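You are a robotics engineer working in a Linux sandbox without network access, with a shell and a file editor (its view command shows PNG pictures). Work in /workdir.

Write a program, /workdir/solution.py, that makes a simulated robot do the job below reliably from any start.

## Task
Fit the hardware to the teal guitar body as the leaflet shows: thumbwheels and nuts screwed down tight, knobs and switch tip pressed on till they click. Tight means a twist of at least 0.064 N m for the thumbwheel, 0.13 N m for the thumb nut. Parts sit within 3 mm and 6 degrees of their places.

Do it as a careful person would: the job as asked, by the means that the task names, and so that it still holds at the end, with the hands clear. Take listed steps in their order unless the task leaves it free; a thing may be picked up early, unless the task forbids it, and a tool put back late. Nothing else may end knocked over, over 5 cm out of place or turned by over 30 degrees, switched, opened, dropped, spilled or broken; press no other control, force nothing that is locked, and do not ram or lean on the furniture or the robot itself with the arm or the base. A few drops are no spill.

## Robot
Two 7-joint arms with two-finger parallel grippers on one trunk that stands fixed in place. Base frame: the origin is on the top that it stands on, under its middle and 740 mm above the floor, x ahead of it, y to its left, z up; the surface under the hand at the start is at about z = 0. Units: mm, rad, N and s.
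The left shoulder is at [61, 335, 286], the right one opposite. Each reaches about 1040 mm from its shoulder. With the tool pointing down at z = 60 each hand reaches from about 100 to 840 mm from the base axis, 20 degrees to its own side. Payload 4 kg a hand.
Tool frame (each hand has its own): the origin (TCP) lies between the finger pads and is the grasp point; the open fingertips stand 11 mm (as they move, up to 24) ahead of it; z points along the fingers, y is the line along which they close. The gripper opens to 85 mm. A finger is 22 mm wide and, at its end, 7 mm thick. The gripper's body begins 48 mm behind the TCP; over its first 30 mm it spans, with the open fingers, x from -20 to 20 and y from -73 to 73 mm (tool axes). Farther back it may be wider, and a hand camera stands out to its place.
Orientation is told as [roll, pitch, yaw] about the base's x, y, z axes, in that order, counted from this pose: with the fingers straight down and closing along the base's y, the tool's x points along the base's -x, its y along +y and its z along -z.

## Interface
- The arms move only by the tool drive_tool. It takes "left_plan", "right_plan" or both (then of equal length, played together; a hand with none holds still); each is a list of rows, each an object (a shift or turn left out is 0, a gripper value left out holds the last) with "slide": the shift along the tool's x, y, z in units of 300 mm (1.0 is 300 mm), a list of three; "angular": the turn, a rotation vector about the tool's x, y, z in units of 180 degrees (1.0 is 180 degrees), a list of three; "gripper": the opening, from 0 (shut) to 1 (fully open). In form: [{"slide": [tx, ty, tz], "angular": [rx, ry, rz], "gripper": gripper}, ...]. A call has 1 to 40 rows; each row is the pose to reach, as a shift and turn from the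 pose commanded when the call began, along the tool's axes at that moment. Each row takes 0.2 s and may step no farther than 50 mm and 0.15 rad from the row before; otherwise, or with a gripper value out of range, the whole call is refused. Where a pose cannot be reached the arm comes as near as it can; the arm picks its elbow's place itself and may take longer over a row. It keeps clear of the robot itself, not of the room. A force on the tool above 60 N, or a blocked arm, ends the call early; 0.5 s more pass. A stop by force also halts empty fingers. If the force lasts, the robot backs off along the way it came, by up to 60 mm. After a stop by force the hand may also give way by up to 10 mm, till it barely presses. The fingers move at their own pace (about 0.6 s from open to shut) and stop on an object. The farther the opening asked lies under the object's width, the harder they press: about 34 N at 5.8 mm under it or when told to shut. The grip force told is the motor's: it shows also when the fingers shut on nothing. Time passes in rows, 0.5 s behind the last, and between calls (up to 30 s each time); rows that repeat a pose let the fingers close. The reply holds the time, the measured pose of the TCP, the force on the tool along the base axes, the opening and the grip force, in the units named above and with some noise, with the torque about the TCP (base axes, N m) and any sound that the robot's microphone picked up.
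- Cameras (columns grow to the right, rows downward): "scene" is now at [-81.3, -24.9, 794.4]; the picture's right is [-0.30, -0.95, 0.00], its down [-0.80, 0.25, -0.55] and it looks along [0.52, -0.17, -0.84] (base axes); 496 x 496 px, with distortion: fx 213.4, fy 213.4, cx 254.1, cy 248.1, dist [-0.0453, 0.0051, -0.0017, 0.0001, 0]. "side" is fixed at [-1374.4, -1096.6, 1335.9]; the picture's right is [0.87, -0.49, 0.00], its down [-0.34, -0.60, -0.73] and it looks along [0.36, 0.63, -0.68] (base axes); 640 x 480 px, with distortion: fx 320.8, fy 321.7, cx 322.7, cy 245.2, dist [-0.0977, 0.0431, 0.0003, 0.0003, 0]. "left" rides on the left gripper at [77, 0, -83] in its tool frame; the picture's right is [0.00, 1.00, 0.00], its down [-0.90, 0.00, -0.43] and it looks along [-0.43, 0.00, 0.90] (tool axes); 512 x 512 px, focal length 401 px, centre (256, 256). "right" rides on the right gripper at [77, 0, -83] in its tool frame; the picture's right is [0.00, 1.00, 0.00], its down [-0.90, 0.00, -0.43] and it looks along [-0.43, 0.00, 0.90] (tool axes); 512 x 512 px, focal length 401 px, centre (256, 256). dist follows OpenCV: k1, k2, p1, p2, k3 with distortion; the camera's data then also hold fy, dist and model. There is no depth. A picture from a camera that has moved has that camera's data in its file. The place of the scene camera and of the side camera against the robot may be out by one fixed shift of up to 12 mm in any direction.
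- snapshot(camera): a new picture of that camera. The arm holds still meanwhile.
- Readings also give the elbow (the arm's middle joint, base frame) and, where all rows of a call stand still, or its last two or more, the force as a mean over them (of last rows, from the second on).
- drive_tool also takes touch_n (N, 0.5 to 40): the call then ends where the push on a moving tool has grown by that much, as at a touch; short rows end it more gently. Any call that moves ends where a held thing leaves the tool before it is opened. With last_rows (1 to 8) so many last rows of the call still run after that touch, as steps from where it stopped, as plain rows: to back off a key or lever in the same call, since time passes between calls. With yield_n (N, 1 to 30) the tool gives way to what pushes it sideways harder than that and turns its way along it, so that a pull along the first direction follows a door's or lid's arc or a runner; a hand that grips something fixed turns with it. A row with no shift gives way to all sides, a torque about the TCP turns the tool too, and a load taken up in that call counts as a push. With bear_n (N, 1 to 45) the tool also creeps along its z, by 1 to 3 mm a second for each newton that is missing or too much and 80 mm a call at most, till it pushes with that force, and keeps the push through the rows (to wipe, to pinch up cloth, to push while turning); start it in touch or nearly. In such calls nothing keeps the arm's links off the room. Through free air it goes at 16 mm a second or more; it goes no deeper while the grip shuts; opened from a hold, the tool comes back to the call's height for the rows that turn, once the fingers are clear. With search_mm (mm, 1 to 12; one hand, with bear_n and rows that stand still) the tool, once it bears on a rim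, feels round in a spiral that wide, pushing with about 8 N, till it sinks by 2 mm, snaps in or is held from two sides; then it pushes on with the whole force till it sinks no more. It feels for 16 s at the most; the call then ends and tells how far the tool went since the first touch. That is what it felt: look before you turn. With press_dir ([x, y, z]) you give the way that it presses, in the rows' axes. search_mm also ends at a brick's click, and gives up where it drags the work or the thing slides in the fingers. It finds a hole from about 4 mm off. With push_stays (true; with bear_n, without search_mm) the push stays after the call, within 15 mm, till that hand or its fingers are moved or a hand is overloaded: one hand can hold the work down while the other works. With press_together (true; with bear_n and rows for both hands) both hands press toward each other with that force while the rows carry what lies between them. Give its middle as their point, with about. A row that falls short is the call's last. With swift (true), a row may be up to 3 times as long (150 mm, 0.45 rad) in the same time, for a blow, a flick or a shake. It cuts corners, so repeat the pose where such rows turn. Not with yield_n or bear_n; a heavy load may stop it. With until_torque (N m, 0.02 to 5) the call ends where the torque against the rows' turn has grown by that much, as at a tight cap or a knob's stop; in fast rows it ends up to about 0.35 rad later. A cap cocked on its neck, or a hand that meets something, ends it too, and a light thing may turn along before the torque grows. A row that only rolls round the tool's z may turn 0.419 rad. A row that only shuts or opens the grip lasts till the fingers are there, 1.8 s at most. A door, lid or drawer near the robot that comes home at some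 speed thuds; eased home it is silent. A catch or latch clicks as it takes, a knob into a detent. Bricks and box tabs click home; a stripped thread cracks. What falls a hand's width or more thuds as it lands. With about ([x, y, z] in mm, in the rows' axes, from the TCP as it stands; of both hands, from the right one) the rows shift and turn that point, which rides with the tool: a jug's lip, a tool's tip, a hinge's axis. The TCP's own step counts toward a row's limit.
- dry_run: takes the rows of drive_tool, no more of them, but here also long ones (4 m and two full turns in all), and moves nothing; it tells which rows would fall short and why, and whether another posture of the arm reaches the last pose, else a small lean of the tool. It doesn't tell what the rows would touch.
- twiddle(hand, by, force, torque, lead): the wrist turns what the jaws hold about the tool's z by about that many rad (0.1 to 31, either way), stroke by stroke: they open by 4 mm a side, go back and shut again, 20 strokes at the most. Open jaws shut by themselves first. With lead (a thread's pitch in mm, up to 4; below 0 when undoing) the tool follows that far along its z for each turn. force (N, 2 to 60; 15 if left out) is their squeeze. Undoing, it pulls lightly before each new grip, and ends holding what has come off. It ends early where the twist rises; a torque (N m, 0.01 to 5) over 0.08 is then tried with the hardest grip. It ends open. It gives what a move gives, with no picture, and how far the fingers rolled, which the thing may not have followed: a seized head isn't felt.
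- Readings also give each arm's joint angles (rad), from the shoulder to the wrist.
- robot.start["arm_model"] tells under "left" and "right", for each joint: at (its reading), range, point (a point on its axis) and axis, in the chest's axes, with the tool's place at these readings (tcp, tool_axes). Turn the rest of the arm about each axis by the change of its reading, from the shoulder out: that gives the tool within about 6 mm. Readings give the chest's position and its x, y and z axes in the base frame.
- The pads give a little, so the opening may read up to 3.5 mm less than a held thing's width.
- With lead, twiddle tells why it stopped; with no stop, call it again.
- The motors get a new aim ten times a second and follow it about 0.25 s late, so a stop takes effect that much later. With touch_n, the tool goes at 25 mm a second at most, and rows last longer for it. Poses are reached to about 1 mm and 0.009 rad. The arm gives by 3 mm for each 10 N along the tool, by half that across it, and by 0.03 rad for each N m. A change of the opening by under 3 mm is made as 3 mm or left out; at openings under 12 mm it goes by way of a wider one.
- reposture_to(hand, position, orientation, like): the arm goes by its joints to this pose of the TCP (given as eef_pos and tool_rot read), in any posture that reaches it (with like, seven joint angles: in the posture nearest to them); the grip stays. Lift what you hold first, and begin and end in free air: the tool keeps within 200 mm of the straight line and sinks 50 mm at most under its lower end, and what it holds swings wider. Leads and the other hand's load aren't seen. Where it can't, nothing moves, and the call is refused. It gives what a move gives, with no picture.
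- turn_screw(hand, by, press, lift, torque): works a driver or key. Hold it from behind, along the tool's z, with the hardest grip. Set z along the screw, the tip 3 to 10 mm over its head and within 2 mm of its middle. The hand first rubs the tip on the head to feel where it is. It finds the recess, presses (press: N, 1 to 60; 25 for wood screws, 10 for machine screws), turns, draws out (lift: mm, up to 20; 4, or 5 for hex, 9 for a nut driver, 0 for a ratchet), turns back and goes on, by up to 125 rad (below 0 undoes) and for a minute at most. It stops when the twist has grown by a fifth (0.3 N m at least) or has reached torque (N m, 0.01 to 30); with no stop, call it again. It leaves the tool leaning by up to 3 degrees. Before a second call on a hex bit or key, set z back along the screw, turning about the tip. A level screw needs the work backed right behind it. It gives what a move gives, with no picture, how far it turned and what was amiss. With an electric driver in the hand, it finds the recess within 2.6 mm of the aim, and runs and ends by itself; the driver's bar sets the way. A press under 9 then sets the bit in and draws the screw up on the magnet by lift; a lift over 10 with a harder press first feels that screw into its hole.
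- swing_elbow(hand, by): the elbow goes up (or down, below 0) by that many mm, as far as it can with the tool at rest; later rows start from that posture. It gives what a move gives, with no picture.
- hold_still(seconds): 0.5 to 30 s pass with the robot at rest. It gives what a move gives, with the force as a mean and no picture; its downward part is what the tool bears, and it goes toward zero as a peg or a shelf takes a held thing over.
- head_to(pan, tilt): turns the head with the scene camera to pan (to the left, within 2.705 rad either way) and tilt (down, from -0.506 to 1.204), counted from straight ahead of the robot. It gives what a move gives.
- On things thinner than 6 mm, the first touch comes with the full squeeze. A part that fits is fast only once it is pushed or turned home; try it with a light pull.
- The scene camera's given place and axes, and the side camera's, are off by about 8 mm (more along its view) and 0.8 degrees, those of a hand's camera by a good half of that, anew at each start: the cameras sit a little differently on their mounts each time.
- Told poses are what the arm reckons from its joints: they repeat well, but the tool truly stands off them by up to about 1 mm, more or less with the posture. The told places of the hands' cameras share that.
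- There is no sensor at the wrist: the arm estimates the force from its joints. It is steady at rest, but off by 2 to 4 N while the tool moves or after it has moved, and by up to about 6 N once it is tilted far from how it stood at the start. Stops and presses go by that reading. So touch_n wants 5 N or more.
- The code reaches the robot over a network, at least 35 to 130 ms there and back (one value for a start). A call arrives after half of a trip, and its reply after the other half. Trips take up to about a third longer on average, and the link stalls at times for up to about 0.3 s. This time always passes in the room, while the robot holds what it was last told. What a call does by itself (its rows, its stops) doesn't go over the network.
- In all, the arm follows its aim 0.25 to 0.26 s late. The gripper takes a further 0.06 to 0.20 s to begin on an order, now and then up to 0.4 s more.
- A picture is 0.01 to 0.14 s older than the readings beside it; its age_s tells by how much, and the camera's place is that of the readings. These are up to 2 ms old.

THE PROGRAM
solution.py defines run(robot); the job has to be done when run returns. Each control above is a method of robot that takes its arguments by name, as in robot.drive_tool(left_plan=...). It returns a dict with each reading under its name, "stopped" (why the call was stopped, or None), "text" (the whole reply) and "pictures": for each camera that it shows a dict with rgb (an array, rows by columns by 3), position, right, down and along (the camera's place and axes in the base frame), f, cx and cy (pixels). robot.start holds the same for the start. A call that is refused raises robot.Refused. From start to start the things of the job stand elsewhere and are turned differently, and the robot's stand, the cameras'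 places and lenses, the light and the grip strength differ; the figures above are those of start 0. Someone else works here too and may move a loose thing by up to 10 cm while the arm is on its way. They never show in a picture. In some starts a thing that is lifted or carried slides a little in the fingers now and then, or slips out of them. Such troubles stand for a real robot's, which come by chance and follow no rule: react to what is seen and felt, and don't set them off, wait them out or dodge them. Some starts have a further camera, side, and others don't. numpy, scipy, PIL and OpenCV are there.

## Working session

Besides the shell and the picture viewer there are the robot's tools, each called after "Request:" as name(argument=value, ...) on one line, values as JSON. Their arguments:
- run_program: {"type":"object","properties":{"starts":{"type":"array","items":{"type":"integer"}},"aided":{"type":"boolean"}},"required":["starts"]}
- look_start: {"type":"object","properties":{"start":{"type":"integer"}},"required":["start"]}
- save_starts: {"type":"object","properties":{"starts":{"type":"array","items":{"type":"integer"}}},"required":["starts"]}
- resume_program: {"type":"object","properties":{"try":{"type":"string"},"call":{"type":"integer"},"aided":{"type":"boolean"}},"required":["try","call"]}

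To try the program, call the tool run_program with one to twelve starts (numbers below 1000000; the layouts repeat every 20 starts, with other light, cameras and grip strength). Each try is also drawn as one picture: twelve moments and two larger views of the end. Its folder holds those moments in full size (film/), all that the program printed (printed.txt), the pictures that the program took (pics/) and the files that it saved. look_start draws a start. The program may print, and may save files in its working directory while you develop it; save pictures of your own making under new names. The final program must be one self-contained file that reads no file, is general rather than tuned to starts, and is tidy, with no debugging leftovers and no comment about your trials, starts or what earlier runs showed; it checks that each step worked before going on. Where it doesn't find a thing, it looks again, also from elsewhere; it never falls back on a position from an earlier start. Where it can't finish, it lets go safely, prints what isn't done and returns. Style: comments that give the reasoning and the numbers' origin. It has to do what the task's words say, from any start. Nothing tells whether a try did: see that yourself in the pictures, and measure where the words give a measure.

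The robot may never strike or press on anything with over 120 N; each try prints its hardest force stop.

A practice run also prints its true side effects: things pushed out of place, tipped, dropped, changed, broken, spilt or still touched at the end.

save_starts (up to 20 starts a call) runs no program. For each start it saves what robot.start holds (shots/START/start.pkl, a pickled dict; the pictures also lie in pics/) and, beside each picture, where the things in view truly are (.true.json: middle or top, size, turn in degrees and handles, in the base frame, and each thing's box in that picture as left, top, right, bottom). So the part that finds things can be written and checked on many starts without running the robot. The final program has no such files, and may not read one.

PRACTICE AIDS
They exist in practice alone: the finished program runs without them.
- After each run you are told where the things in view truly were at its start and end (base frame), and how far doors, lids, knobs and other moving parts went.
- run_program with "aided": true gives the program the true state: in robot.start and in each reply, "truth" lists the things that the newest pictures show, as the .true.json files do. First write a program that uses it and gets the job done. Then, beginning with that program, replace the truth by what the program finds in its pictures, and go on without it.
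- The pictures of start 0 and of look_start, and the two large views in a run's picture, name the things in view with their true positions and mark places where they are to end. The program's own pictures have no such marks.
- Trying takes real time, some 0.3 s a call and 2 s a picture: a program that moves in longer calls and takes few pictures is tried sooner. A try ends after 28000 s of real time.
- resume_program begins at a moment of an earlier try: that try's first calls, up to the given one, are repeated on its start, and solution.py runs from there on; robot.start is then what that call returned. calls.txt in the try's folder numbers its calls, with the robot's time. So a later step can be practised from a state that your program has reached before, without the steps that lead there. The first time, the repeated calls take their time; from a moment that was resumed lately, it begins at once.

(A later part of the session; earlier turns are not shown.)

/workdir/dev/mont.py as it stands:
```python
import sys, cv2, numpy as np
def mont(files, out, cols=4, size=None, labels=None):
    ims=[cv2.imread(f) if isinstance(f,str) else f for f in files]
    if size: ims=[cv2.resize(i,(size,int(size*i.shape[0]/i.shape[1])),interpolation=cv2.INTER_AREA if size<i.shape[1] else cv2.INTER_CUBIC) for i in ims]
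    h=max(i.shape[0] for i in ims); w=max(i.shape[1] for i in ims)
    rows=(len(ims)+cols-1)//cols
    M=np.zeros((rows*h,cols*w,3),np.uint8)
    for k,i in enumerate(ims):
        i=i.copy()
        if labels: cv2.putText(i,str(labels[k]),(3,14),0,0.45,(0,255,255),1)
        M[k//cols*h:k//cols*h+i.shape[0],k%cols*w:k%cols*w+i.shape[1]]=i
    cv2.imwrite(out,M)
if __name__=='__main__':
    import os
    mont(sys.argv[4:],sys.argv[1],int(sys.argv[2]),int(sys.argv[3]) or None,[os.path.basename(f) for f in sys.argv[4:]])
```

View /workdir/dev/v/scenes0.png

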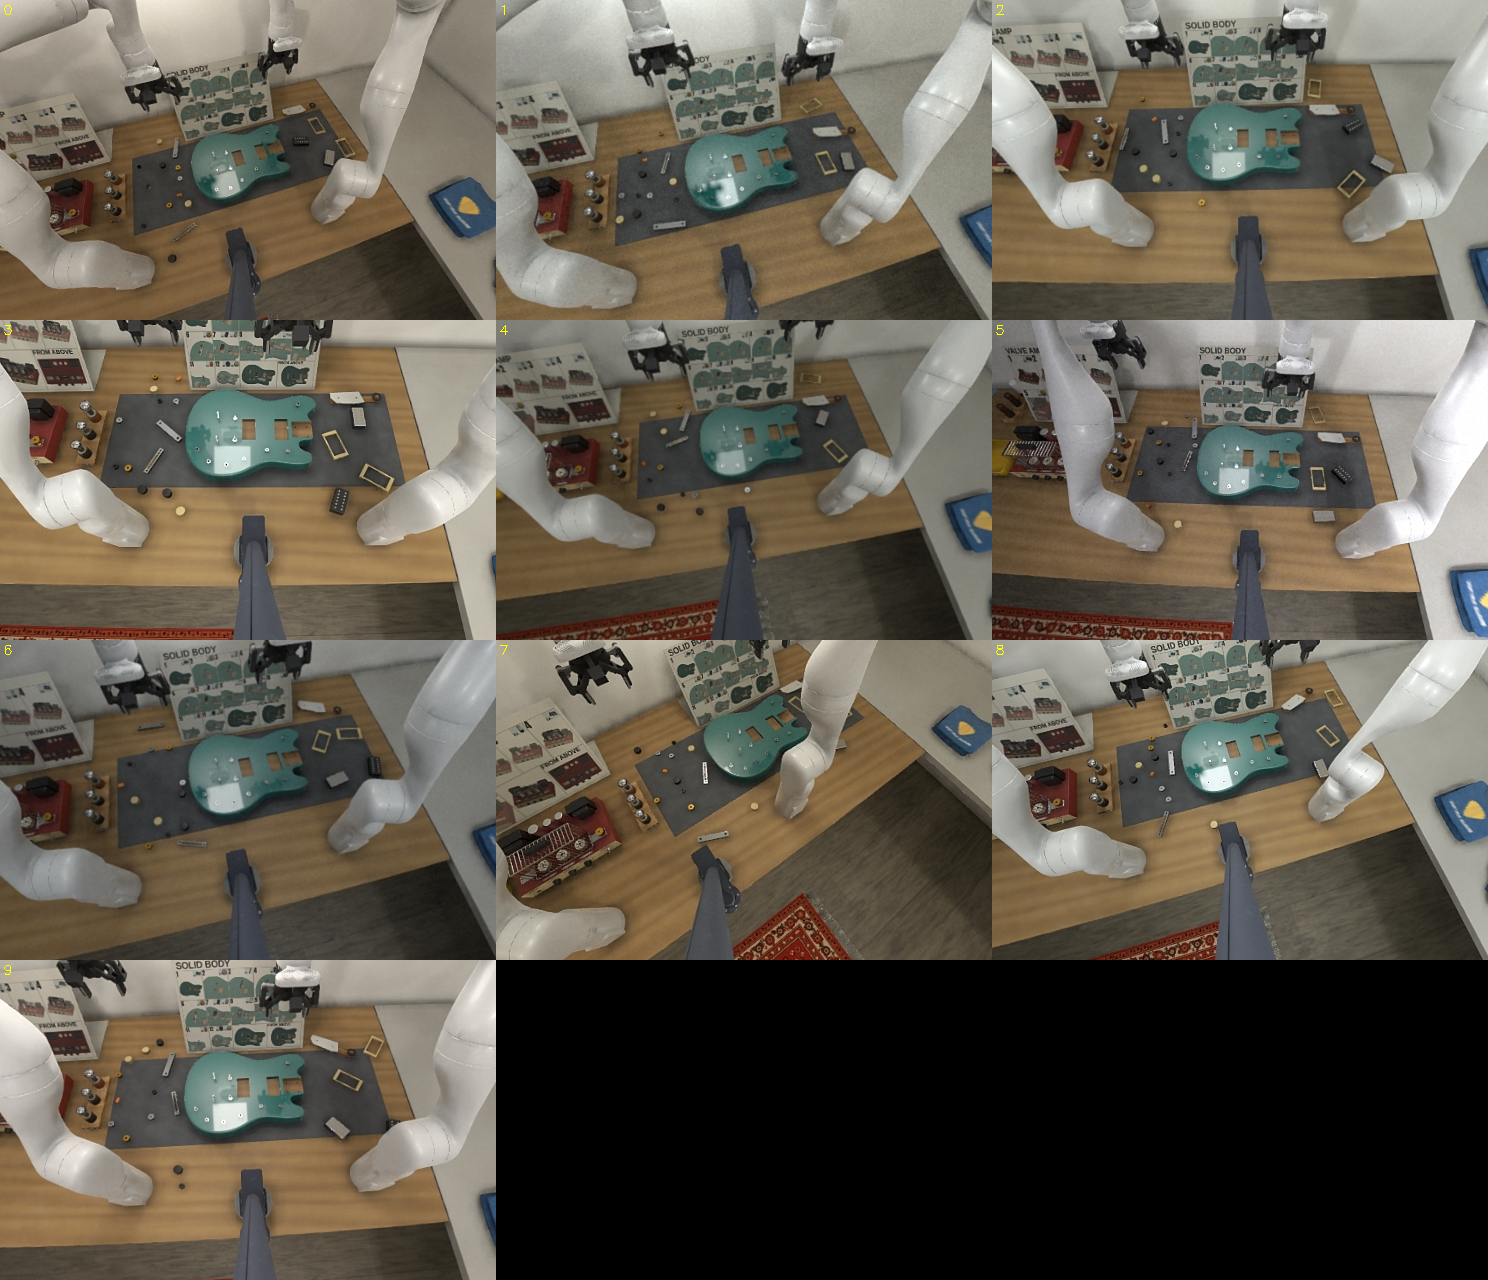

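View /workdir/dev/v/scenes10.png

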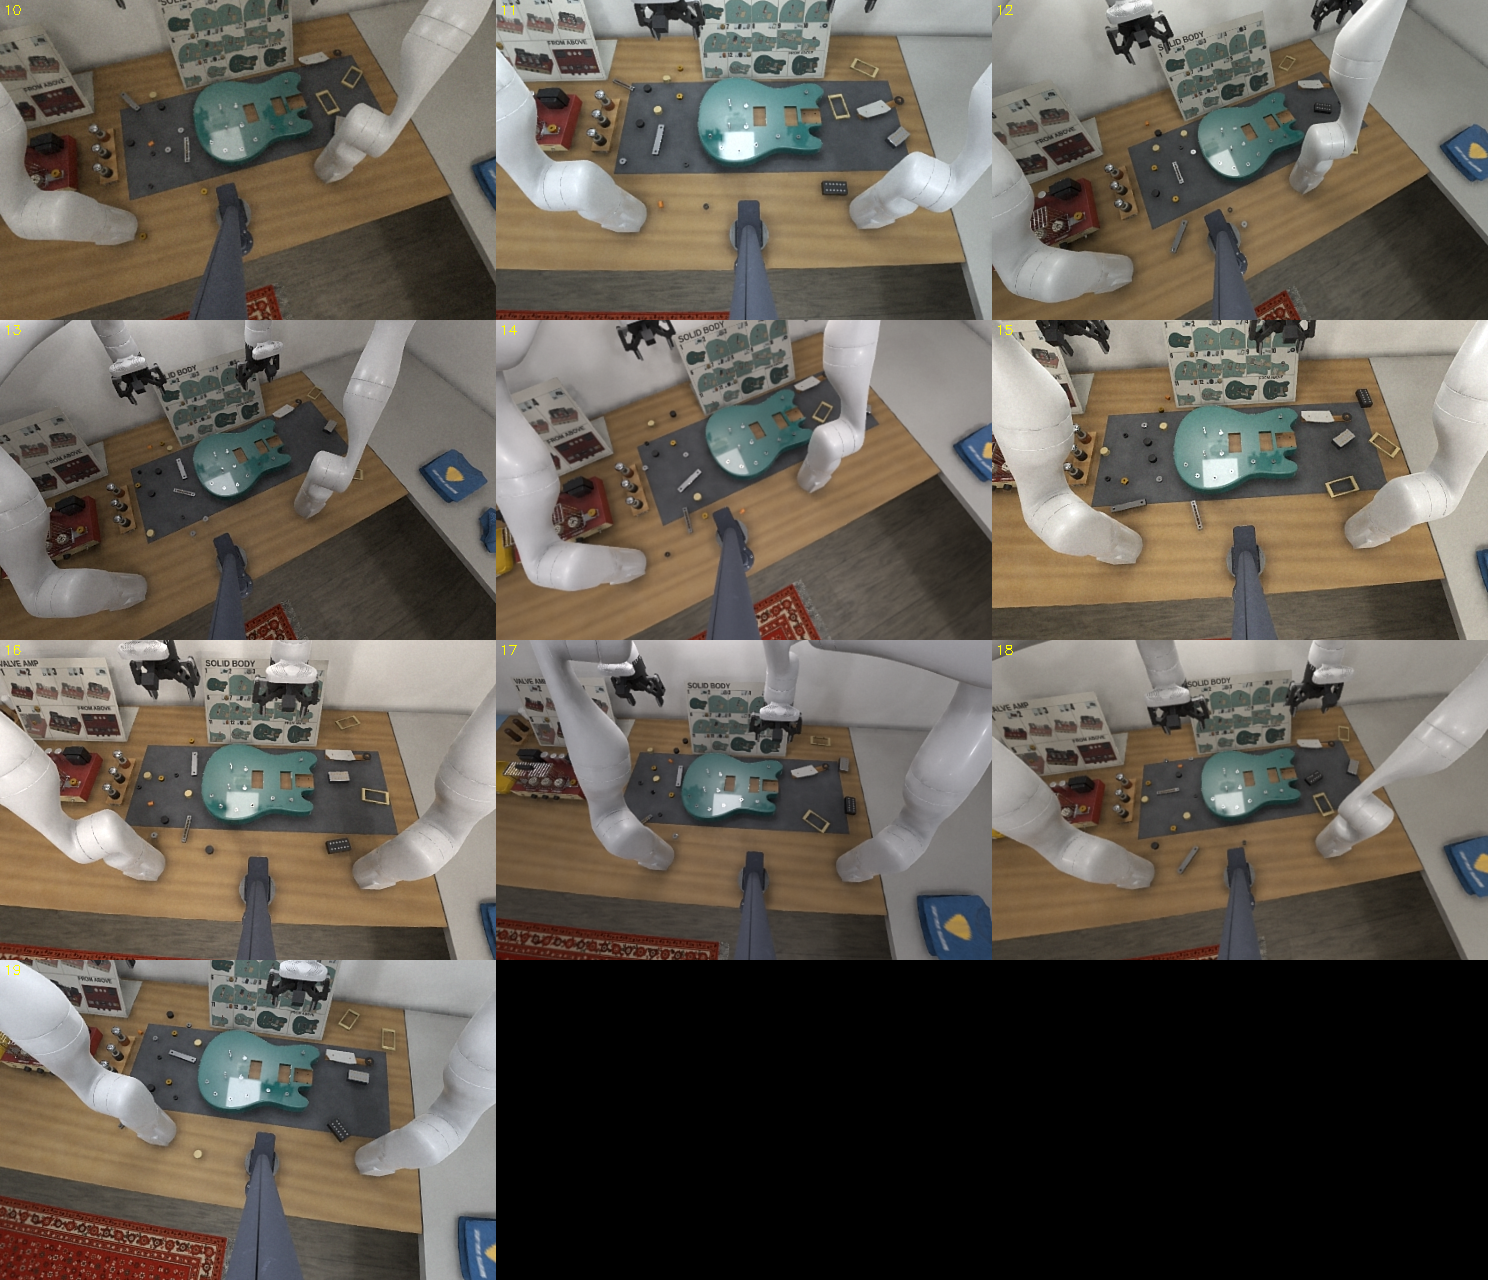

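```bash
cd /workdir; cat > dev/base.py <<'E'
import numpy as np, cv2, time, pickle, math
from scipy.spatial.transform import Rotation as Rot
R0=np.diag([-1.,1.,-1.])
def rpy(r,p,y): return Rot.from_euler('xyz',[r,p,y]).as_matrix()@R0
class Bot:
    def __init__(s,robot):
        s.r=robot; s.last=robot.start; s.n=0
    def pose(s,h):
        return np.array(s.last[h+'_eef_pos'],float), rpy(*s.last[h+'_tool_rot'])
    def call(s,name,**k):
        t=time.time()
        s.last=getattr(s.r,name)(**k); s.n+=1
        print(s.n,name,'t',s.last.get('time'),'stop',s.last.get('stopped'),'pics',list(s.last.get('pictures',{})),'real %.2f'%(time.time()-t))
        return s.last
    def rows(s,h,p,R,grip=None,step=45,astep=.14):
        p0,Ra=s.pose(h)
        d=Ra.T@(np.array(p,float)-p0); w=Rot.from_matrix(Ra.T@R).as_rotvec()
        n=max(1,int(math.ceil(max(np.linalg.norm(d)/step,np.linalg.norm(w)/astep))))
        rows=[dict(slide=list(d*k/n/300),angular=list(w*k/n/math.pi)) for k in range(1,n+1)]
        if grip is not None:
            for r in rows: r['gripper']=grip/85
        return rows
    def go(s,h,p,R,grip=None,step=45,hold=0,**k):
        rows=s.rows(h,p,R,grip,step)
        rows+=[rows[-1]]*hold
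        r=s.call('drive_tool',**{h+'_plan':rows},**k)
        print('    want',np.round(p,1),'got',r[h+'_eef_pos'],r[h+'_tool_rot'],'F',r[h+'_contact_force'],'w',r[h+'_gripper_width'])
        return r
    def snap(s,cam,name):
        r=s.r.snapshot(camera=cam); p=r['pictures'][cam]
        cv2.imwrite(name+'.png',p['rgb'][:,:,::-1]); pickle.dump({k:(dict(v[cam]) if k=='pictures' else v) for k,v in r.items()},open(name+'.pkl','wb'))
        return r
CAMP=np.array([77,0,-83.]); CAMA=np.array([-.43,0,.9029]); CAMA/=np.linalg.norm(CAMA)
TILT=math.atan2(.43,.9029)
def campose(target,dist,pitch,yaw):
    # pitch: camera's angle from straight down
    R=rpy(0,TILT-pitch,yaw)
    a=R@CAMA
    return np.array(target,float)-dist*a-R@CAMP, R
E
cat > dev/ex1.py <<'E'
def run(robot):
    b=Bot(robot)
    print([m for m in dir(robot) if not m.startswith('_')])
    r=b.go('right',[400,-450,320],rpy(0,0,0))
    print(r['text'])
    print({k:v for k,v in r.items() if k not in('text','pictures')})
    p,R=campose([626,-100,140],380,1.2,0)
    b.go('left',p,R); b.snap('left','lf_all')
    for i,(z,x) in enumerate(((215,650),(140,626),(65,602))):
        for j,y in enumerate((10,-100,-210)):
            p,R=campose([x,y,z],190,1.05,0)
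            b.go('left',p,R); r=b.snap('left',f'lf_{i}{j}')
    print(r['text'])
    p,R=campose([400,-100,45],420,0,0)
    b.go('left',p,R); b.snap('left','body_all')
    for j,y in enumerate((20,-100,-220)):
        p,R=campose([370,y,45],260,0.2,0)
        b.go('left',p,R); b.snap('left',f'body_{j}')
    print(r.get('truth'))
E
cat dev/base.py dev/ex1.py > solution.py
```

```text
(no output)
```

Request:
run_program(starts=[0], aided=true)

```text
start 0: the program ran to its end; ended at 27 s after 29 calls; force stops 0; side effects: none; picture: runs/002_start0/film.png
truly, at the start (base frame, mm): tailpiece spacer middle [461.0, 319.0, 6.0], turned -39.0 degrees; guitar bridge middle [140.0, 172.0, 7.0], turned 22.0 degrees; tailpiece middle [505.0, 156.0, 8.0], turned -102.0 degrees; neck pickup middle [247.0, -450.0, 13.0], turned 56.0 degrees; pickup ring middle [276.0, -547.0, 6.0], turned -90.0 degrees; bridge pickup middle [363.0, -374.0, 13.0], turned -17.0 degrees; pickup ring middle [425.0, -483.0, 6.0], turned 90.0 degrees; pickguard middle [540.0, -419.0, 14.0], turned -88.0 degrees; switch ring middle [543.0, -520.0, 14.0], turned -88.0 degrees; thumbwheel middle [352.0, 159.0, 6.0], turned -35.0 degrees; thumbwheel middle [357.0, 286.0, 6.0], turned 158.0 degrees; thumb nut middle [252.0, 211.0, 8.0], turned -153.0 degrees; thumb nut middle [402.0, 160.0, 8.0], turned -138.0 degrees; volume knob middle [236.0, 141.0, 10.0], turned 156.0 degrees; volume knob middle [561.0, 224.0, 8.0], turned 147.0 degrees; tone knob middle [67.0, 224.0, 8.0], turned 11.0 degrees
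truly, at the end (base frame, mm): guitar bridge middle [140.0, 172.0, 7.0], turned 22.0 degrees; tailpiece middle [505.0, 156.0, 8.0], turned -102.0 degrees; neck pickup middle [247.0, -450.0, 13.0], turned 56.0 degrees; pickup ring middle [276.0, -547.0, 6.0], turned -90.0 degrees; bridge pickup middle [363.0, -374.0, 13.0], turned -17.0 degrees; pickup ring middle [425.0, -483.0, 6.0], turned 90.0 degrees; pickguard middle [540.0, -419.0, 14.0], turned -88.0 degrees; switch ring middle [543.0, -520.0, 14.0], turned -88.0 degrees; thumb nut middle [252.0, 211.0, 8.0], turned -153.0 degrees; volume knob middle [236.0, 141.0, 10.0], turned 156.0 degrees; volume knob middle [561.0, 224.0, 8.0], turned 147.0 degrees; tone knob middle [67.0, 224.0, 8.0], turned 11.0 degrees; tone knob middle [436.0, 221.0, 10.0], turned 92.0 degrees; guitar body middle [349.0, -99.0, 39.0], turned -90.0 degrees; leaflet middle [626.0, -100.0, 133.0], turned -90.0 degrees; parts rest middle [541.0, -450.0, 9.0], turned -88.0 degrees
2
14 drive_tool t 25.9 stop None pics [] real 0.84
    want [ 373.  -100.   200.6] got [372.8, -101.3, 199.7] [0.005, 0.244, 0.0] F [-1.1, 0.0, 0.7] w 85.2
15 drive_tool t 27.2 stop None pics [] real 0.83
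    want [ 373.  -220.   200.6] got [372.8, -219.8, 201.6] [0.002, 0.239, -0.002] F [-0.4, 1.5, -1.8] w 85.2
[{'name': 'guitar bridge', 'centre': [140.0, 172.0, 7.0], 'size': [14.0, 88.0, 13.0], 'yaw': 22.0, 'tilt': 0, 'foot_top_z': [0.0, 13.0]}, {'name': 'tailpiece', 'centre': [505.0, 156.0, 8.0], 'size': [18.0, 102.0, 12.0], 'yaw': -102.0, 'tilt': 0, 'foot_top_z': [2.0, 14.0]}, {'name': 'neck pickup', 'centre': [247.0, -450.0, 13.0], 'size': [38.0, 70.0, 22.0], 'yaw': 56.0, 'tilt': 0, 'foot_top_z': [2.0, 24.0]}, {'name': 'pickup ring', 'centre': [276.0, -547.0, 6.0], 'size': [48.0, 92.0, 8.0], 'yaw': -90.0, 'tilt': 0, 'foot_top_z': [2.0, 10.0]}, {'name': 'bridge pickup', 'centre': [363.0, -374.0, 13.0], 'size': [38.0, 70.0, 22.0], 'yaw': -17.0, 'tilt': 0, 'foot_top_z': [2.0, 24.0]}, {'name': 'pickup ring', 'centre': [425.0, -483.0, 6.0], 'size': [48.0, 92.0, 8.0], 'yaw': 90.0, 'tilt': 0, 'foot_top_z': [2.0, 10.0]}, {'name': 'pickguard', 'centre': [540.0, -419.0, 14.0], 'size': [110.0, 47.0, 3.0], 'yaw': -88.0, 'tilt': 0, 'foot_top_z': [12.0, 15.0]}, {'name': 'switch ring', 'centre': [543.0, -520.0, 14.0], 'size': [33.0, 33.0, 3.0], 'yaw': -88.0, 'tilt': 0, 'foot_top_z': [12.0, 15.0]}, {'name': 'thumb nut', 'centre': [252.0, 211.0, 8.0], 'size': [19.0, 19.0, 12.0], 'yaw': -153.0, 'tilt': 0, 'foot_top_z': [2.0, 14.0]}, {'name': 'volume knob', 'centre': [236.0, 141.0, 10.0], 'size': [25.0, 25.0, 16.0], 'yaw': 156.0, 'tilt': 0, 'foot_top_z': [2.0, 18.0]}, {'name': 'volume knob', 'centre': [561.0, 224.0, 8.0], 'size': [25.0, 25.0, 16.0], 'yaw': 147.0, 'tilt': 0, 'foot_top_z': [0.0, 16.0]}, {'name': 'tone knob', 'centre': [67.0, 224.0, 8.0], 'size': [25.0, 25.0, 16.0], 'yaw': 11.0, 'tilt': 0, 'foot_top_z': [0.0, 16.0]}, {'name': 'tone knob', 'centre': [436.0, 221.0, 10.0], 'size':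 [25.0, 25.0, 16.0], 'yaw': 92.0, 'tilt': 0, 'foot_top_z': [2.0, 18.0]}, {'name': 'leaflet', 'centre': [626.0, -100.0, 133.0], 'size': [420.0, 193.0, 265.0], 'yaw': -90.0, 'tilt': 0, 'foot_top_z': [0.0, 265.0]}, {'name': 'guitar body', 'centre': [349.0, -99.0, 39.0], 'size': [399.0, 302.0, 74.0], 'yaw': -90.0, 'tilt': 0, 'foot_top_z': [2.0, 76.0]}, {'name': 'parts rest', 'centre': [541.0, -450.0, 9.0], 'size': [170.0, 36.0, 18.0], 'yaw': -88.0, 'tilt': 0, 'foot_top_z': [0.0, 18.0]}]
```

```bash
cd /workdir; ls runs/002_start0 runs/002_start0/*/; head -40 runs/002_start0/printed.txt | cut -c1-900; cat runs/002_start0/calls.txt | head; cd runs/002_start0; python3 ../../dev/mont.py ../../dev/v/a.png 3 0 lf_0?.png lf_1?.png lf_2?.png; python3 ../../dev/mont.py ../../dev/v/b.png 3 0 lf_all.png body*.png
```

```text
runs/002_start0:
body_0.pkl
body_0.png
body_1.pkl
body_1.png
body_2.pkl
body_2.png
body_all.pkl
body_all.png
calls.txt
film
film.png
lf_00.pkl
lf_00.png
lf_01.pkl
lf_01.png
lf_02.pkl
lf_02.png
lf_10.pkl
lf_10.png
lf_11.pkl
lf_11.png
lf_12.pkl
lf_12.png
lf_20.pkl
lf_20.png
lf_21.pkl
lf_21.png
lf_22.pkl
lf_22.png
lf_all.pkl
lf_all.png
pics
printed.txt
solution.py

runs/002_start0/film/:
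00_0s.png
01_0s.png
02_5s.png
03_5s.png
04_11s.png
05_11s.png
06_17s.png
07_17s.png
08_22s.png
09_22s.png
10_27s.png
11_27s.png

runs/002_start0/pics/:
000_left.json
000_left.png
000_right.json
000_right.png
000_scene.json
000_scene.png
000_side.json
000_side.png
003_left.json
003_left.png
006_left.json
006_left.png
008_left.json
008_left.png
010_left.json
010_left.png
013_left.json
013_left.png
015_left.json
015_left.png
017_left.json
017_left.png
020_left.json
020_left.png
022_left.json
022_left.png
024_left.json
024_left.png
027_left.json
027_left.png
029_left.json
029_left.png
031_left.json
031_left.png
033_left.json
033_left.png
['Refused', 'start']
1 drive_tool t 1.6 stop None pics [] real 0.99
    want [ 400 -450  320] got [399.2, -450.4, 320.3] [0.002, -0.005, 0.0] F [0.7, 1.3, 0.7] w 85.2
time: 1.6
left_eef_pos: [447.0, 106.6, 319.3]
left_tool_rot: [0.0, 0.0, 0.0]
left_contact_force: [-0.5, 0.4, -0.5]
left_moment: [-0.06, -0.07, -0.02]
left_gripper_width: 85.2
left_grip_force: 0.1
left_joint angles: [0.206, 0.372, -0.466, 1.4, 0.166, 1.408, 2.47]
left_elbow: [208.0, 305.0, 679.0]
right_eef_pos: [399.2, -450.4, 320.3]
right_tool_rot: [0.002, -0.005, 0.0]
right_contact_force: [0.7, 1.3, 0.7]
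right_moment: [-0.17, 0.22, -0.01]
right_gripper_width: 85.2
right_grip_force: 0.0
right_joint angles: [-1.346, 0.518, -1.538, 1.655, 0.52, 1.477, 2.904]
right_elbow: [94.0, -530.0, 655.0]
right joints allow a turn about the tool's z of: [6.283, -0.698]
chest position: [-0.0, 0.0, 285.8]
chest axes: [[1.0, 0.0, 0.0], [0.0, 1.0, 0.0], [0.0, 0.0, 1.0]]
head pan, tilt: [-0.307, 0.991]
{'stopped': None, 'time': 1.6, 'left_eef_pos': [447.0, 106.6, 319.3], 'left_tool_rot': [0.0, 0.0, 0.0], 'left_contact_force': [-0.5, 0.4, -0.5], 'left_moment': [-0.06, -0.07, -0.02], 'left_gripper_width': 85.2, 'left_grip_force': 0.1, 'left_joint angles': [0.206, 0.372, -0.466, 1.4, 0.166, 1.408, 2.47], 'left_elbow': [208.0, 305.0, 679.0], 'right_eef_pos': [399.2, -450.4, 320.3], 'right_tool_rot': [0.002, -0.005, 0.0], 'right_contact_force': [0.7, 1.3, 0.7], 'right_moment': [-0.17, 0.22, -0.01], 'right_gripper_width': 85.2, 'right_grip_force': 0.0, 'right_joint angles': [-1.346, 0.518, -1.538, 1.655, 0.52, 1.477, 2.904], 'right_elbow': [94.0, -530.0, 655.0], "right joints allow a turn about the tool's z of": [6.283, -0.698], 'chest position': [-0.0, 0.0, 285.8], 'chest axes': [[1.0, 0.0, 0.0], [0.0, 1.0, 0.0], [0.0, 0.0, 1.0]], 'head pan, tilt': [-0.307, 0.991], 'truth': [{'name': 'tailp
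2 drive_tool t 3.5 stop None pics [] real 1.16
    want [ 384.8 -100.   270.1] got [385.0, -99.3, 270.5] [0.003, -0.754, 0.004] F [0.3, 0.6, 0.9] w 85.2
3 drive_tool t 5.3 stop None pics [] real 1.27
    want [595.7  10.  285.1] got [596.4, 7.4, 284.5] [-0.007, -0.6, -0.007] F [-0.4, -0.2, 1.4] w 85.2
4 drive_tool t 6.7 stop None pics [] real 0.77
    want [ 595.7 -100.   285.1] got [596.4, -99.3, 284.7] [0.003, -0.611, 0.009] F [-1.3, 2.8, -0.3] w 85.2
5 drive_tool t 8.0 stop None pics [] real 0.85
    want [ 595.7 -210.   285.1] got [594.9, -210.1, 284.9] [0.003, -0.607, -0.007] F [0.0, 0.0, 0.6] w 85.2
6 drive_tool t 10.7 stop None pics [] real 1.34
    want [571.7  10.  210.1] got [571.3, 9.6, 210.5] [0.002, -0.605, -0.002] F [0.9, 1.3, 0.1] w 85.2
7 drive_tool t 12.7 stop None pics [] real 1.19
    want [ 571.7 -100.   210.1] got [572.9, -98.8, 211.0] [0.002, -0.605, -0.002] F [-0.2, 1.1, 0.2] w 85.2
8 drive_tool t 14.0 stop None pics [] real 0.83
    want [ 571.7 -210.   210.1] got [571.3, -210.5, 209.9] [-0.003, -0.602, 0.005] F [-0.2, 1.5, -0.2] w 85.2
9 drive_tool t 16.7 stop None pics [] real 1.79
1 1.6 s drive_tool
2 3.5 s drive_tool
3 3.5 s snapshot
4 5.3 s drive_tool
5 5.5 s snapshot
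6 6.7 s drive_tool
7 6.8 s snapshot
8 8.0 s drive_tool
9 8.1 s snapshot
10 10.7 s drive_tool
```

View /workdir/runs/002_start0/film.png

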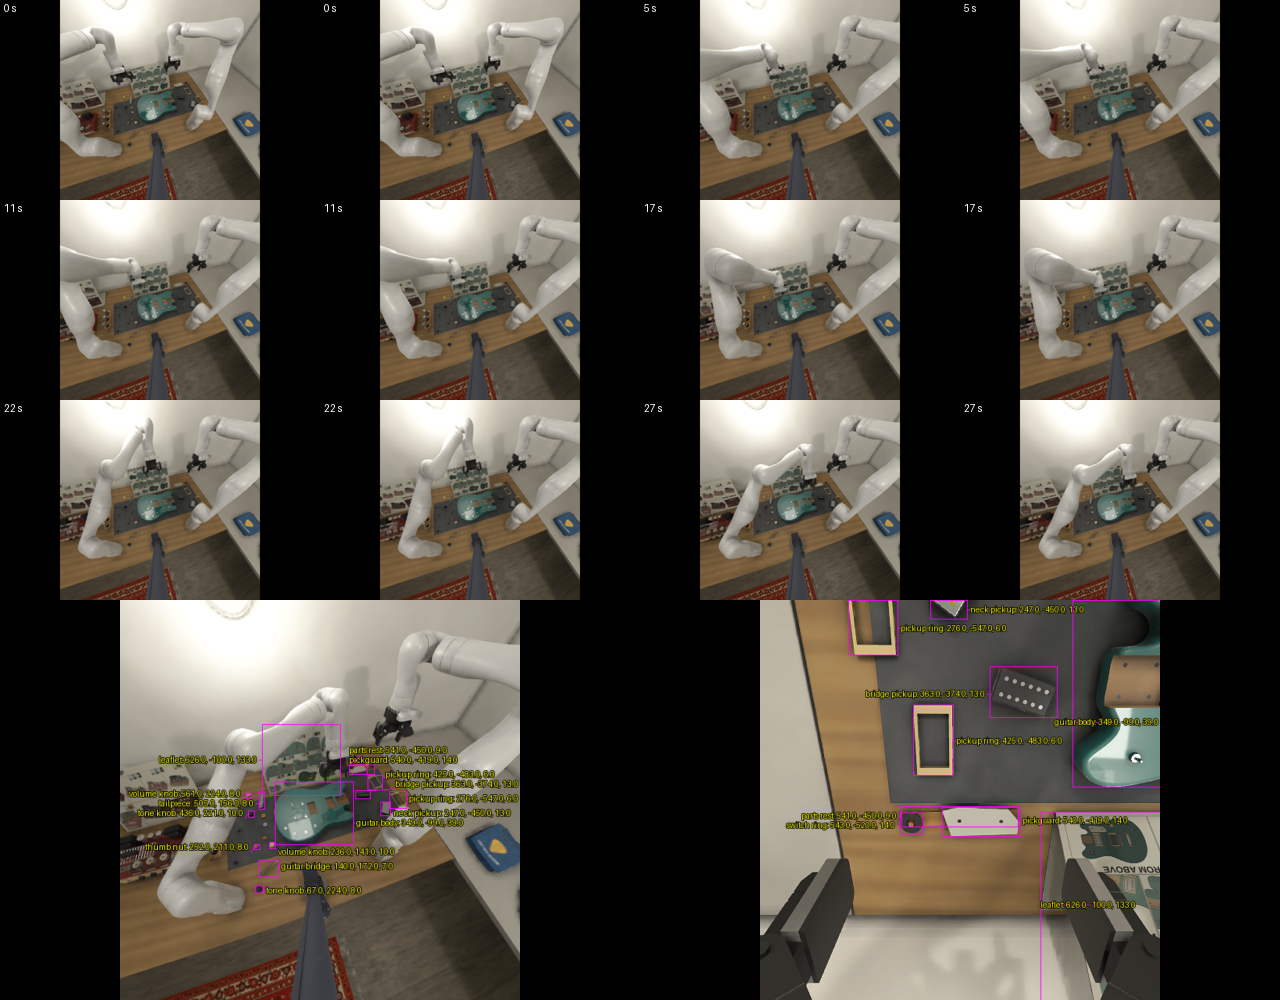

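```bash
cd /workdir; python3 - <<'E'
import sys; sys.path.insert(0,'dev')
from mont import *
d='runs/002_start0/'
r=lambda f: cv2.rotate(cv2.imread(d+f+'.png'),cv2.ROTATE_180)
mont([r(f'lf_{i}{j}') for i in range(3) for j in range(3)],'dev/v/a.png',3)
mont([r(f) for f in ('lf_all','body_all','body_0','body_1','body_2')],'dev/v/b.png',3)
E
```

```text
(no output)
```

View /workdir/dev/v/a.png

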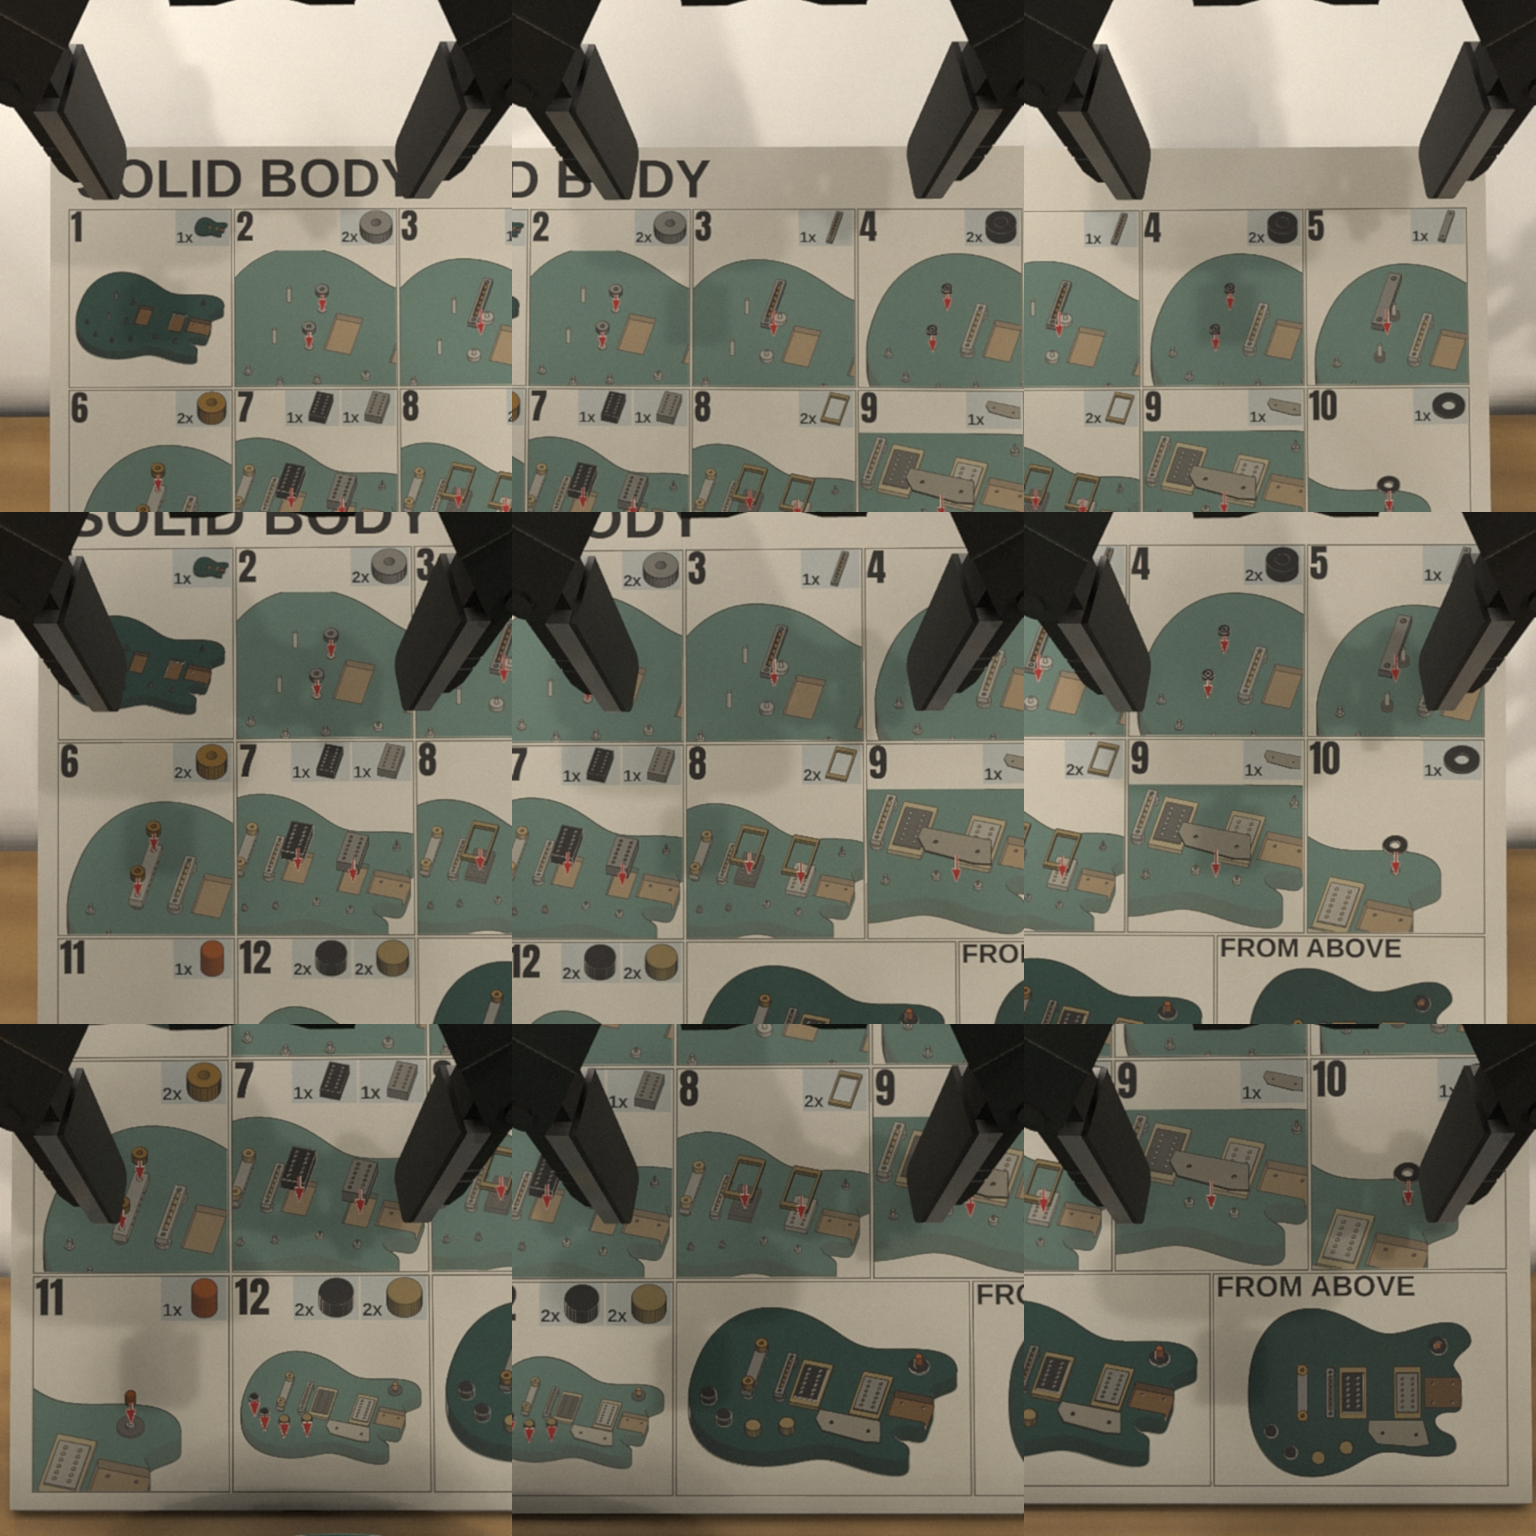

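View /workdir/dev/v/b.png

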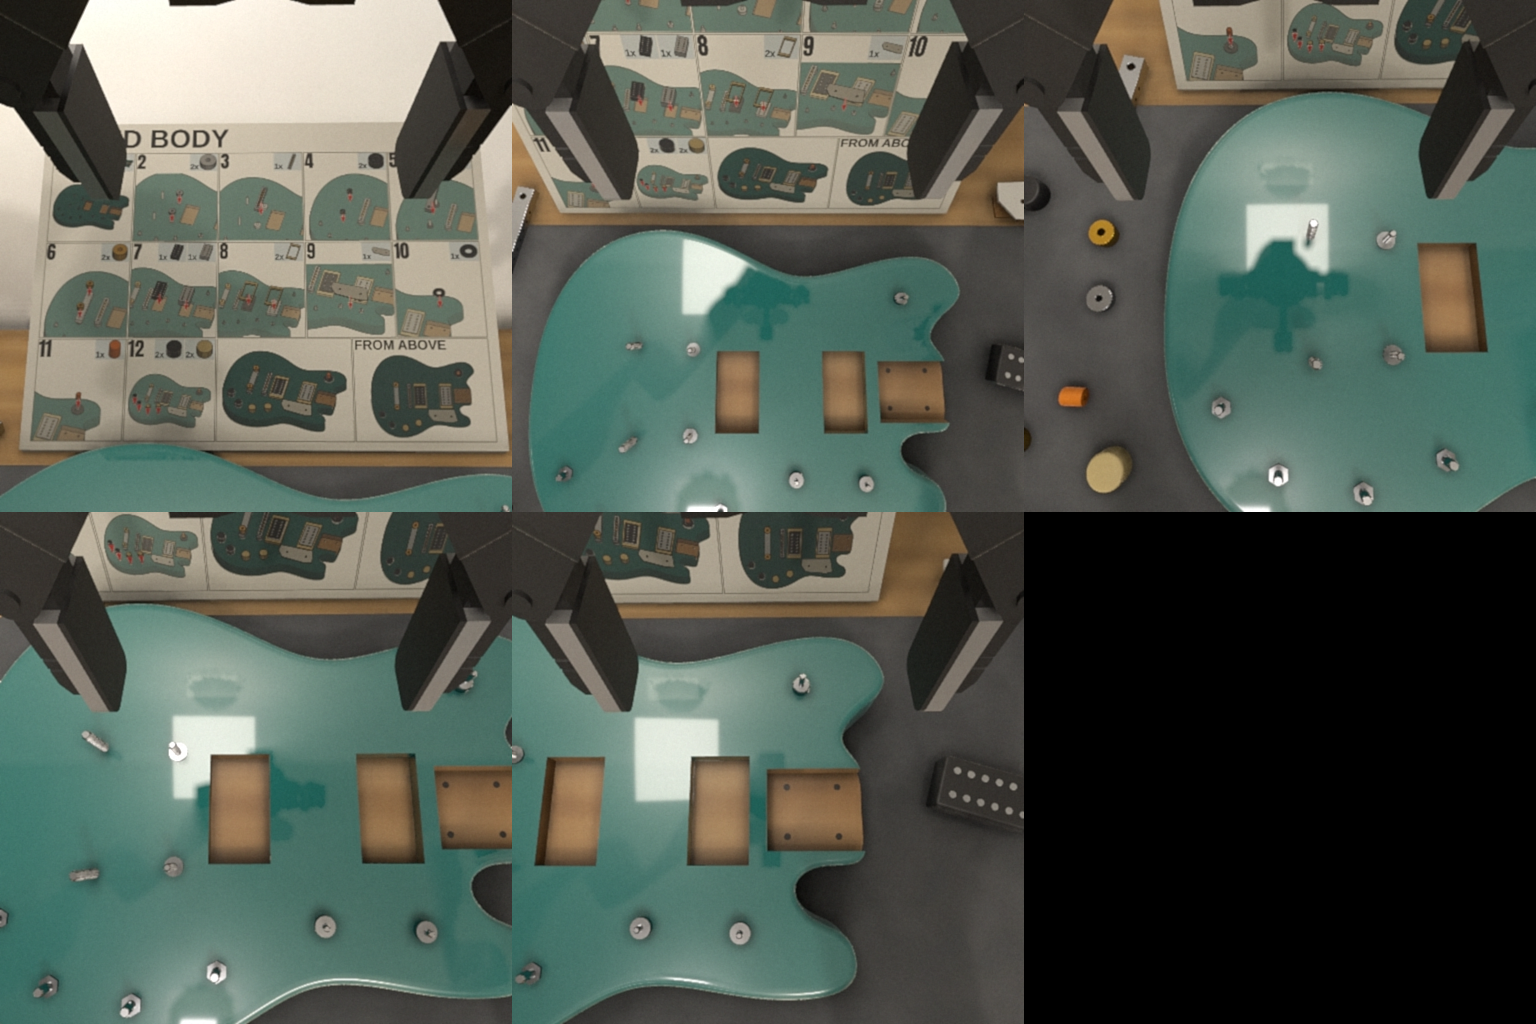

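```bash
cd /workdir; cat > dev/ex2.py <<'E'
def run(robot):
    b=Bot(robot)
    b.go('right',[400,-450,320],rpy(0,0,0))
    k=0
    # body from many sides
    for tgt in ([350,-10,46],[270,-20,46],[340,-130,46],[280,-160,46],[430,-230,46]):
        for yaw,pitch,dist in ((0,TILT,200),(-1.2,TILT,200),(1.2,TILT,200),(0,1.0,200)):
            p,R=campose(tgt,dist,pitch,yaw)
            p[2]=max(p[2],115)
            b.go('left',p,R); b.snap('left',f'L{k:02d}'); k+=1
    b.go('left',[350,100,200],rpy(0,0,0))
    for tgt in ([352,159,6],[402,160,8],[461,319,6],[505,156,8],[436,221,10],[290,150,8],[236,141,10],[140,172,7]):
        for yaw,pitch,dist in ((0,TILT,155),(-1.2,.9,155)):
            p,R=campose(tgt,dist,pitch,yaw)
            p[2]=max(p[2],62 if pitch<.5 else 70)
            b.go('left',[p[0],p[1],120],R)
            b.go('left',p,R); b.snap('left',f'L{k:02d}'); k+=1
            b.go('left',[p[0],p[1],120],R)
    b.go('left',[350,300,300],rpy(0,0,0))
    k=0
    for tgt in ([247,-450,13],[276,-547,6],[363,-374,13],[425,-483,6],[540,-419,14],[543,-520,14]):
        for yaw,pitch,dist in ((0,TILT,170),(.8,.9,170)):
            p,R=campose(tgt,dist,pitch,yaw)
            p[2]=max(p[2],80)
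            b.go('right',[p[0],p[1],130],R)
            b.go('right',p,R); b.snap('right',f'R{k:02d}'); k+=1
            b.go('right',[p[0],p[1],130],R)
E
cat dev/base.py dev/ex2.py > solution.py
```

```text
(no output)
```

Request:
run_program(starts=[0])

```text
start 0: the program ran to its end; ended at 185 s after 155 calls; force stops 0; side effects: none; picture: runs/003_start0/film.png
truly, at the start (base frame, mm): tailpiece spacer middle [461.0, 319.0, 6.0], turned -39.0 degrees; guitar bridge middle [140.0, 172.0, 7.0], turned 22.0 degrees; tailpiece middle [505.0, 156.0, 8.0], turned -102.0 degrees; neck pickup middle [247.0, -450.0, 13.0], turned 56.0 degrees; pickup ring middle [276.0, -547.0, 6.0], turned -90.0 degrees; bridge pickup middle [363.0, -374.0, 13.0], turned -17.0 degrees; pickup ring middle [425.0, -483.0, 6.0], turned 90.0 degrees; pickguard middle [540.0, -419.0, 14.0], turned -88.0 degrees; switch ring middle [543.0, -520.0, 14.0], turned -88.0 degrees; thumbwheel middle [352.0, 159.0, 6.0], turned -35.0 degrees; thumbwheel middle [357.0, 286.0, 6.0], turned 158.0 degrees; thumb nut middle [252.0, 211.0, 8.0], turned -153.0 degrees; thumb nut middle [402.0, 160.0, 8.0], turned -138.0 degrees; volume knob middle [236.0, 141.0, 10.0], turned 156.0 degrees; volume knob middle [561.0, 224.0, 8.0], turned 147.0 degrees; tone knob middle [67.0, 224.0, 8.0], turned 11.0 degrees
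truly, at the end (base frame, mm): tailpiece spacer middle [205.0, 312.0, 6.0], turned -163.0 degrees; guitar bridge middle [140.0, 172.0, 7.0], turned 22.0 degrees; tailpiece middle [505.0, 156.0, 8.0], turned -102.0 degrees; neck pickup middle [247.0, -450.0, 13.0], turned 56.0 degrees; pickup ring middle [276.0, -547.0, 6.0], turned -90.0 degrees; bridge pickup middle [363.0, -374.0, 13.0], turned -17.0 degrees; pickup ring middle [425.0, -483.0, 6.0], turned 90.0 degrees; pickguard middle [540.0, -419.0, 14.0], turned -88.0 degrees; switch ring middle [543.0, -520.0, 14.0], turned -88.0 degrees; thumbwheel middle [352.0, 159.0, 6.0], turned -35.0 degrees; thumbwheel middle [357.0, 286.0, 6.0], turned 158.0 degrees; thumb nut middle [252.0, 211.0, 8.0], turned -153.0 degrees; thumb nut middle [402.0, 160.0, 8.0], turned -138.0 degrees; volume knob middle [236.0, 141.0, 10.0], turned 156.0 degrees; volume knob middle [561.0, 224.0, 8.0], turned 147.0 degrees; tone knob middle [67.0, 224.0, 8.0], turned 11.0 degrees
ne pics [] real 0.83
    want [ 428.9 -483.   130. ] got [428.8, -482.4, 130.6] [0.002, -0.003, 0.005] F [1.6, 1.1, 0.9] w 85.2
93 drive_tool t 166.5 stop None pics [] real 1.80
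    want [ 405.8 -502.7  130. ] got [408.8, -499.4, 129.9] [0.028, -0.391, 0.672] F [1.7, 0.7, 0.6] w 85.2
94 drive_tool t 167.3 stop None pics [] real 0.64
    want [ 405.8 -502.7   80. ] got [407.8, -498.9, 127.9] [0.028, -0.389, 0.672] F [1.6, 1.3, 0.2] w 85.2
95 drive_tool t 168.2 stop None pics [] real 0.54
    want [ 405.8 -502.7  130. ] got [408.1, -497.8, 129.1] [0.019, -0.393, 0.674] F [2.1, 0.4, 0.4] w 85.2
96 drive_tool t 170.7 stop None pics [] real 1.68
    want [ 543.9 -419.   130. ] got [542.4, -418.0, 128.7] [0.002, 0.002, 0.007] F [0.1, 0.3, -1.1] w 85.2
97 drive_tool t 171.5 stop None pics [] real 1.18
    want [ 543.9 -419.    84.5] got [543.8, -418.7, 85.2] [0.003, 0.002, -0.002] F [0.7, 0.9, 1.3] w 85.2
98 drive_tool t 173.2 stop None pics [] real 1.41
    want [ 543.9 -419.   130. ] got [544.5, -419.4, 130.3] [0.0, -0.005, -0.002] F [0.7, -0.5, -1.1] w 85.2
99 drive_tool t 175.4 stop None pics [] real 1.55
    want [ 520.8 -438.7  130. ] got [523.8, -436.2, 129.7] [0.026, -0.4, 0.697] F [1.8, -0.5, -1.6] w 85.2
100 drive_tool t 176.2 stop None pics [] real 0.65
    want [ 520.8 -438.7   80. ] got [523.7, -436.4, 128.1] [0.026, -0.4, 0.697] F [2.0, -1.0, -1.2] w 85.2
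101 drive_tool t 177.1 stop None pics [] real 0.57
    want [ 520.8 -438.7  130. ] got [523.7, -436.4, 128.1] [0.026, -0.398, 0.695] F [1.9, -1.0, -1.2] w 85.2
102 drive_tool t 178.9 stop None pics [] real 1.14
    want [ 546.9 -520.   130. ] got [546.4, -519.1, 129.9] [-0.004, -0.004, 0.004] F [0.8, 0.8, -1.6] w 85.2
103 drive_tool t 179.8 stop None pics [] real 0.63
    want [ 546.9 -520.    84.5] got [547.3, -520.3, 84.4] [-0.001, -0.005, -0.005] F [0.8, 1.0, -0.9] w 85.2
104 drive_tool t 180.9 stop None pics [] real 0.81
    want [ 546.9 -520.   130. ] got [546.4, -520.2, 130.5] [0.003, 0.007, 0.002] F [0.6, 0.4, -1.3] w 85.2
105 drive_tool t 182.9 stop None pics [] real 1.13
    want [ 523.8 -539.7  130. ] got [533.8, -531.6, 129.0] [0.051, -0.263, 0.444] F [1.9, -0.7, 1.2] w 85.2
106 drive_tool t 183.7 stop None pics [] real 0.40
    want [ 523.8 -539.7   80. ] got [533.9, -531.7, 129.3] [0.049, -0.262, 0.443] F [1.8, -0.7, 1.2] w 85.2
107 drive_tool t 184.6 stop None pics [] real 0.48
    want [ 523.8 -539.7  130. ] got [533.9, -531.8, 129.3] [0.049, -0.262, 0.443] F [1.8, -0.7, 1.3] w 85.2
```

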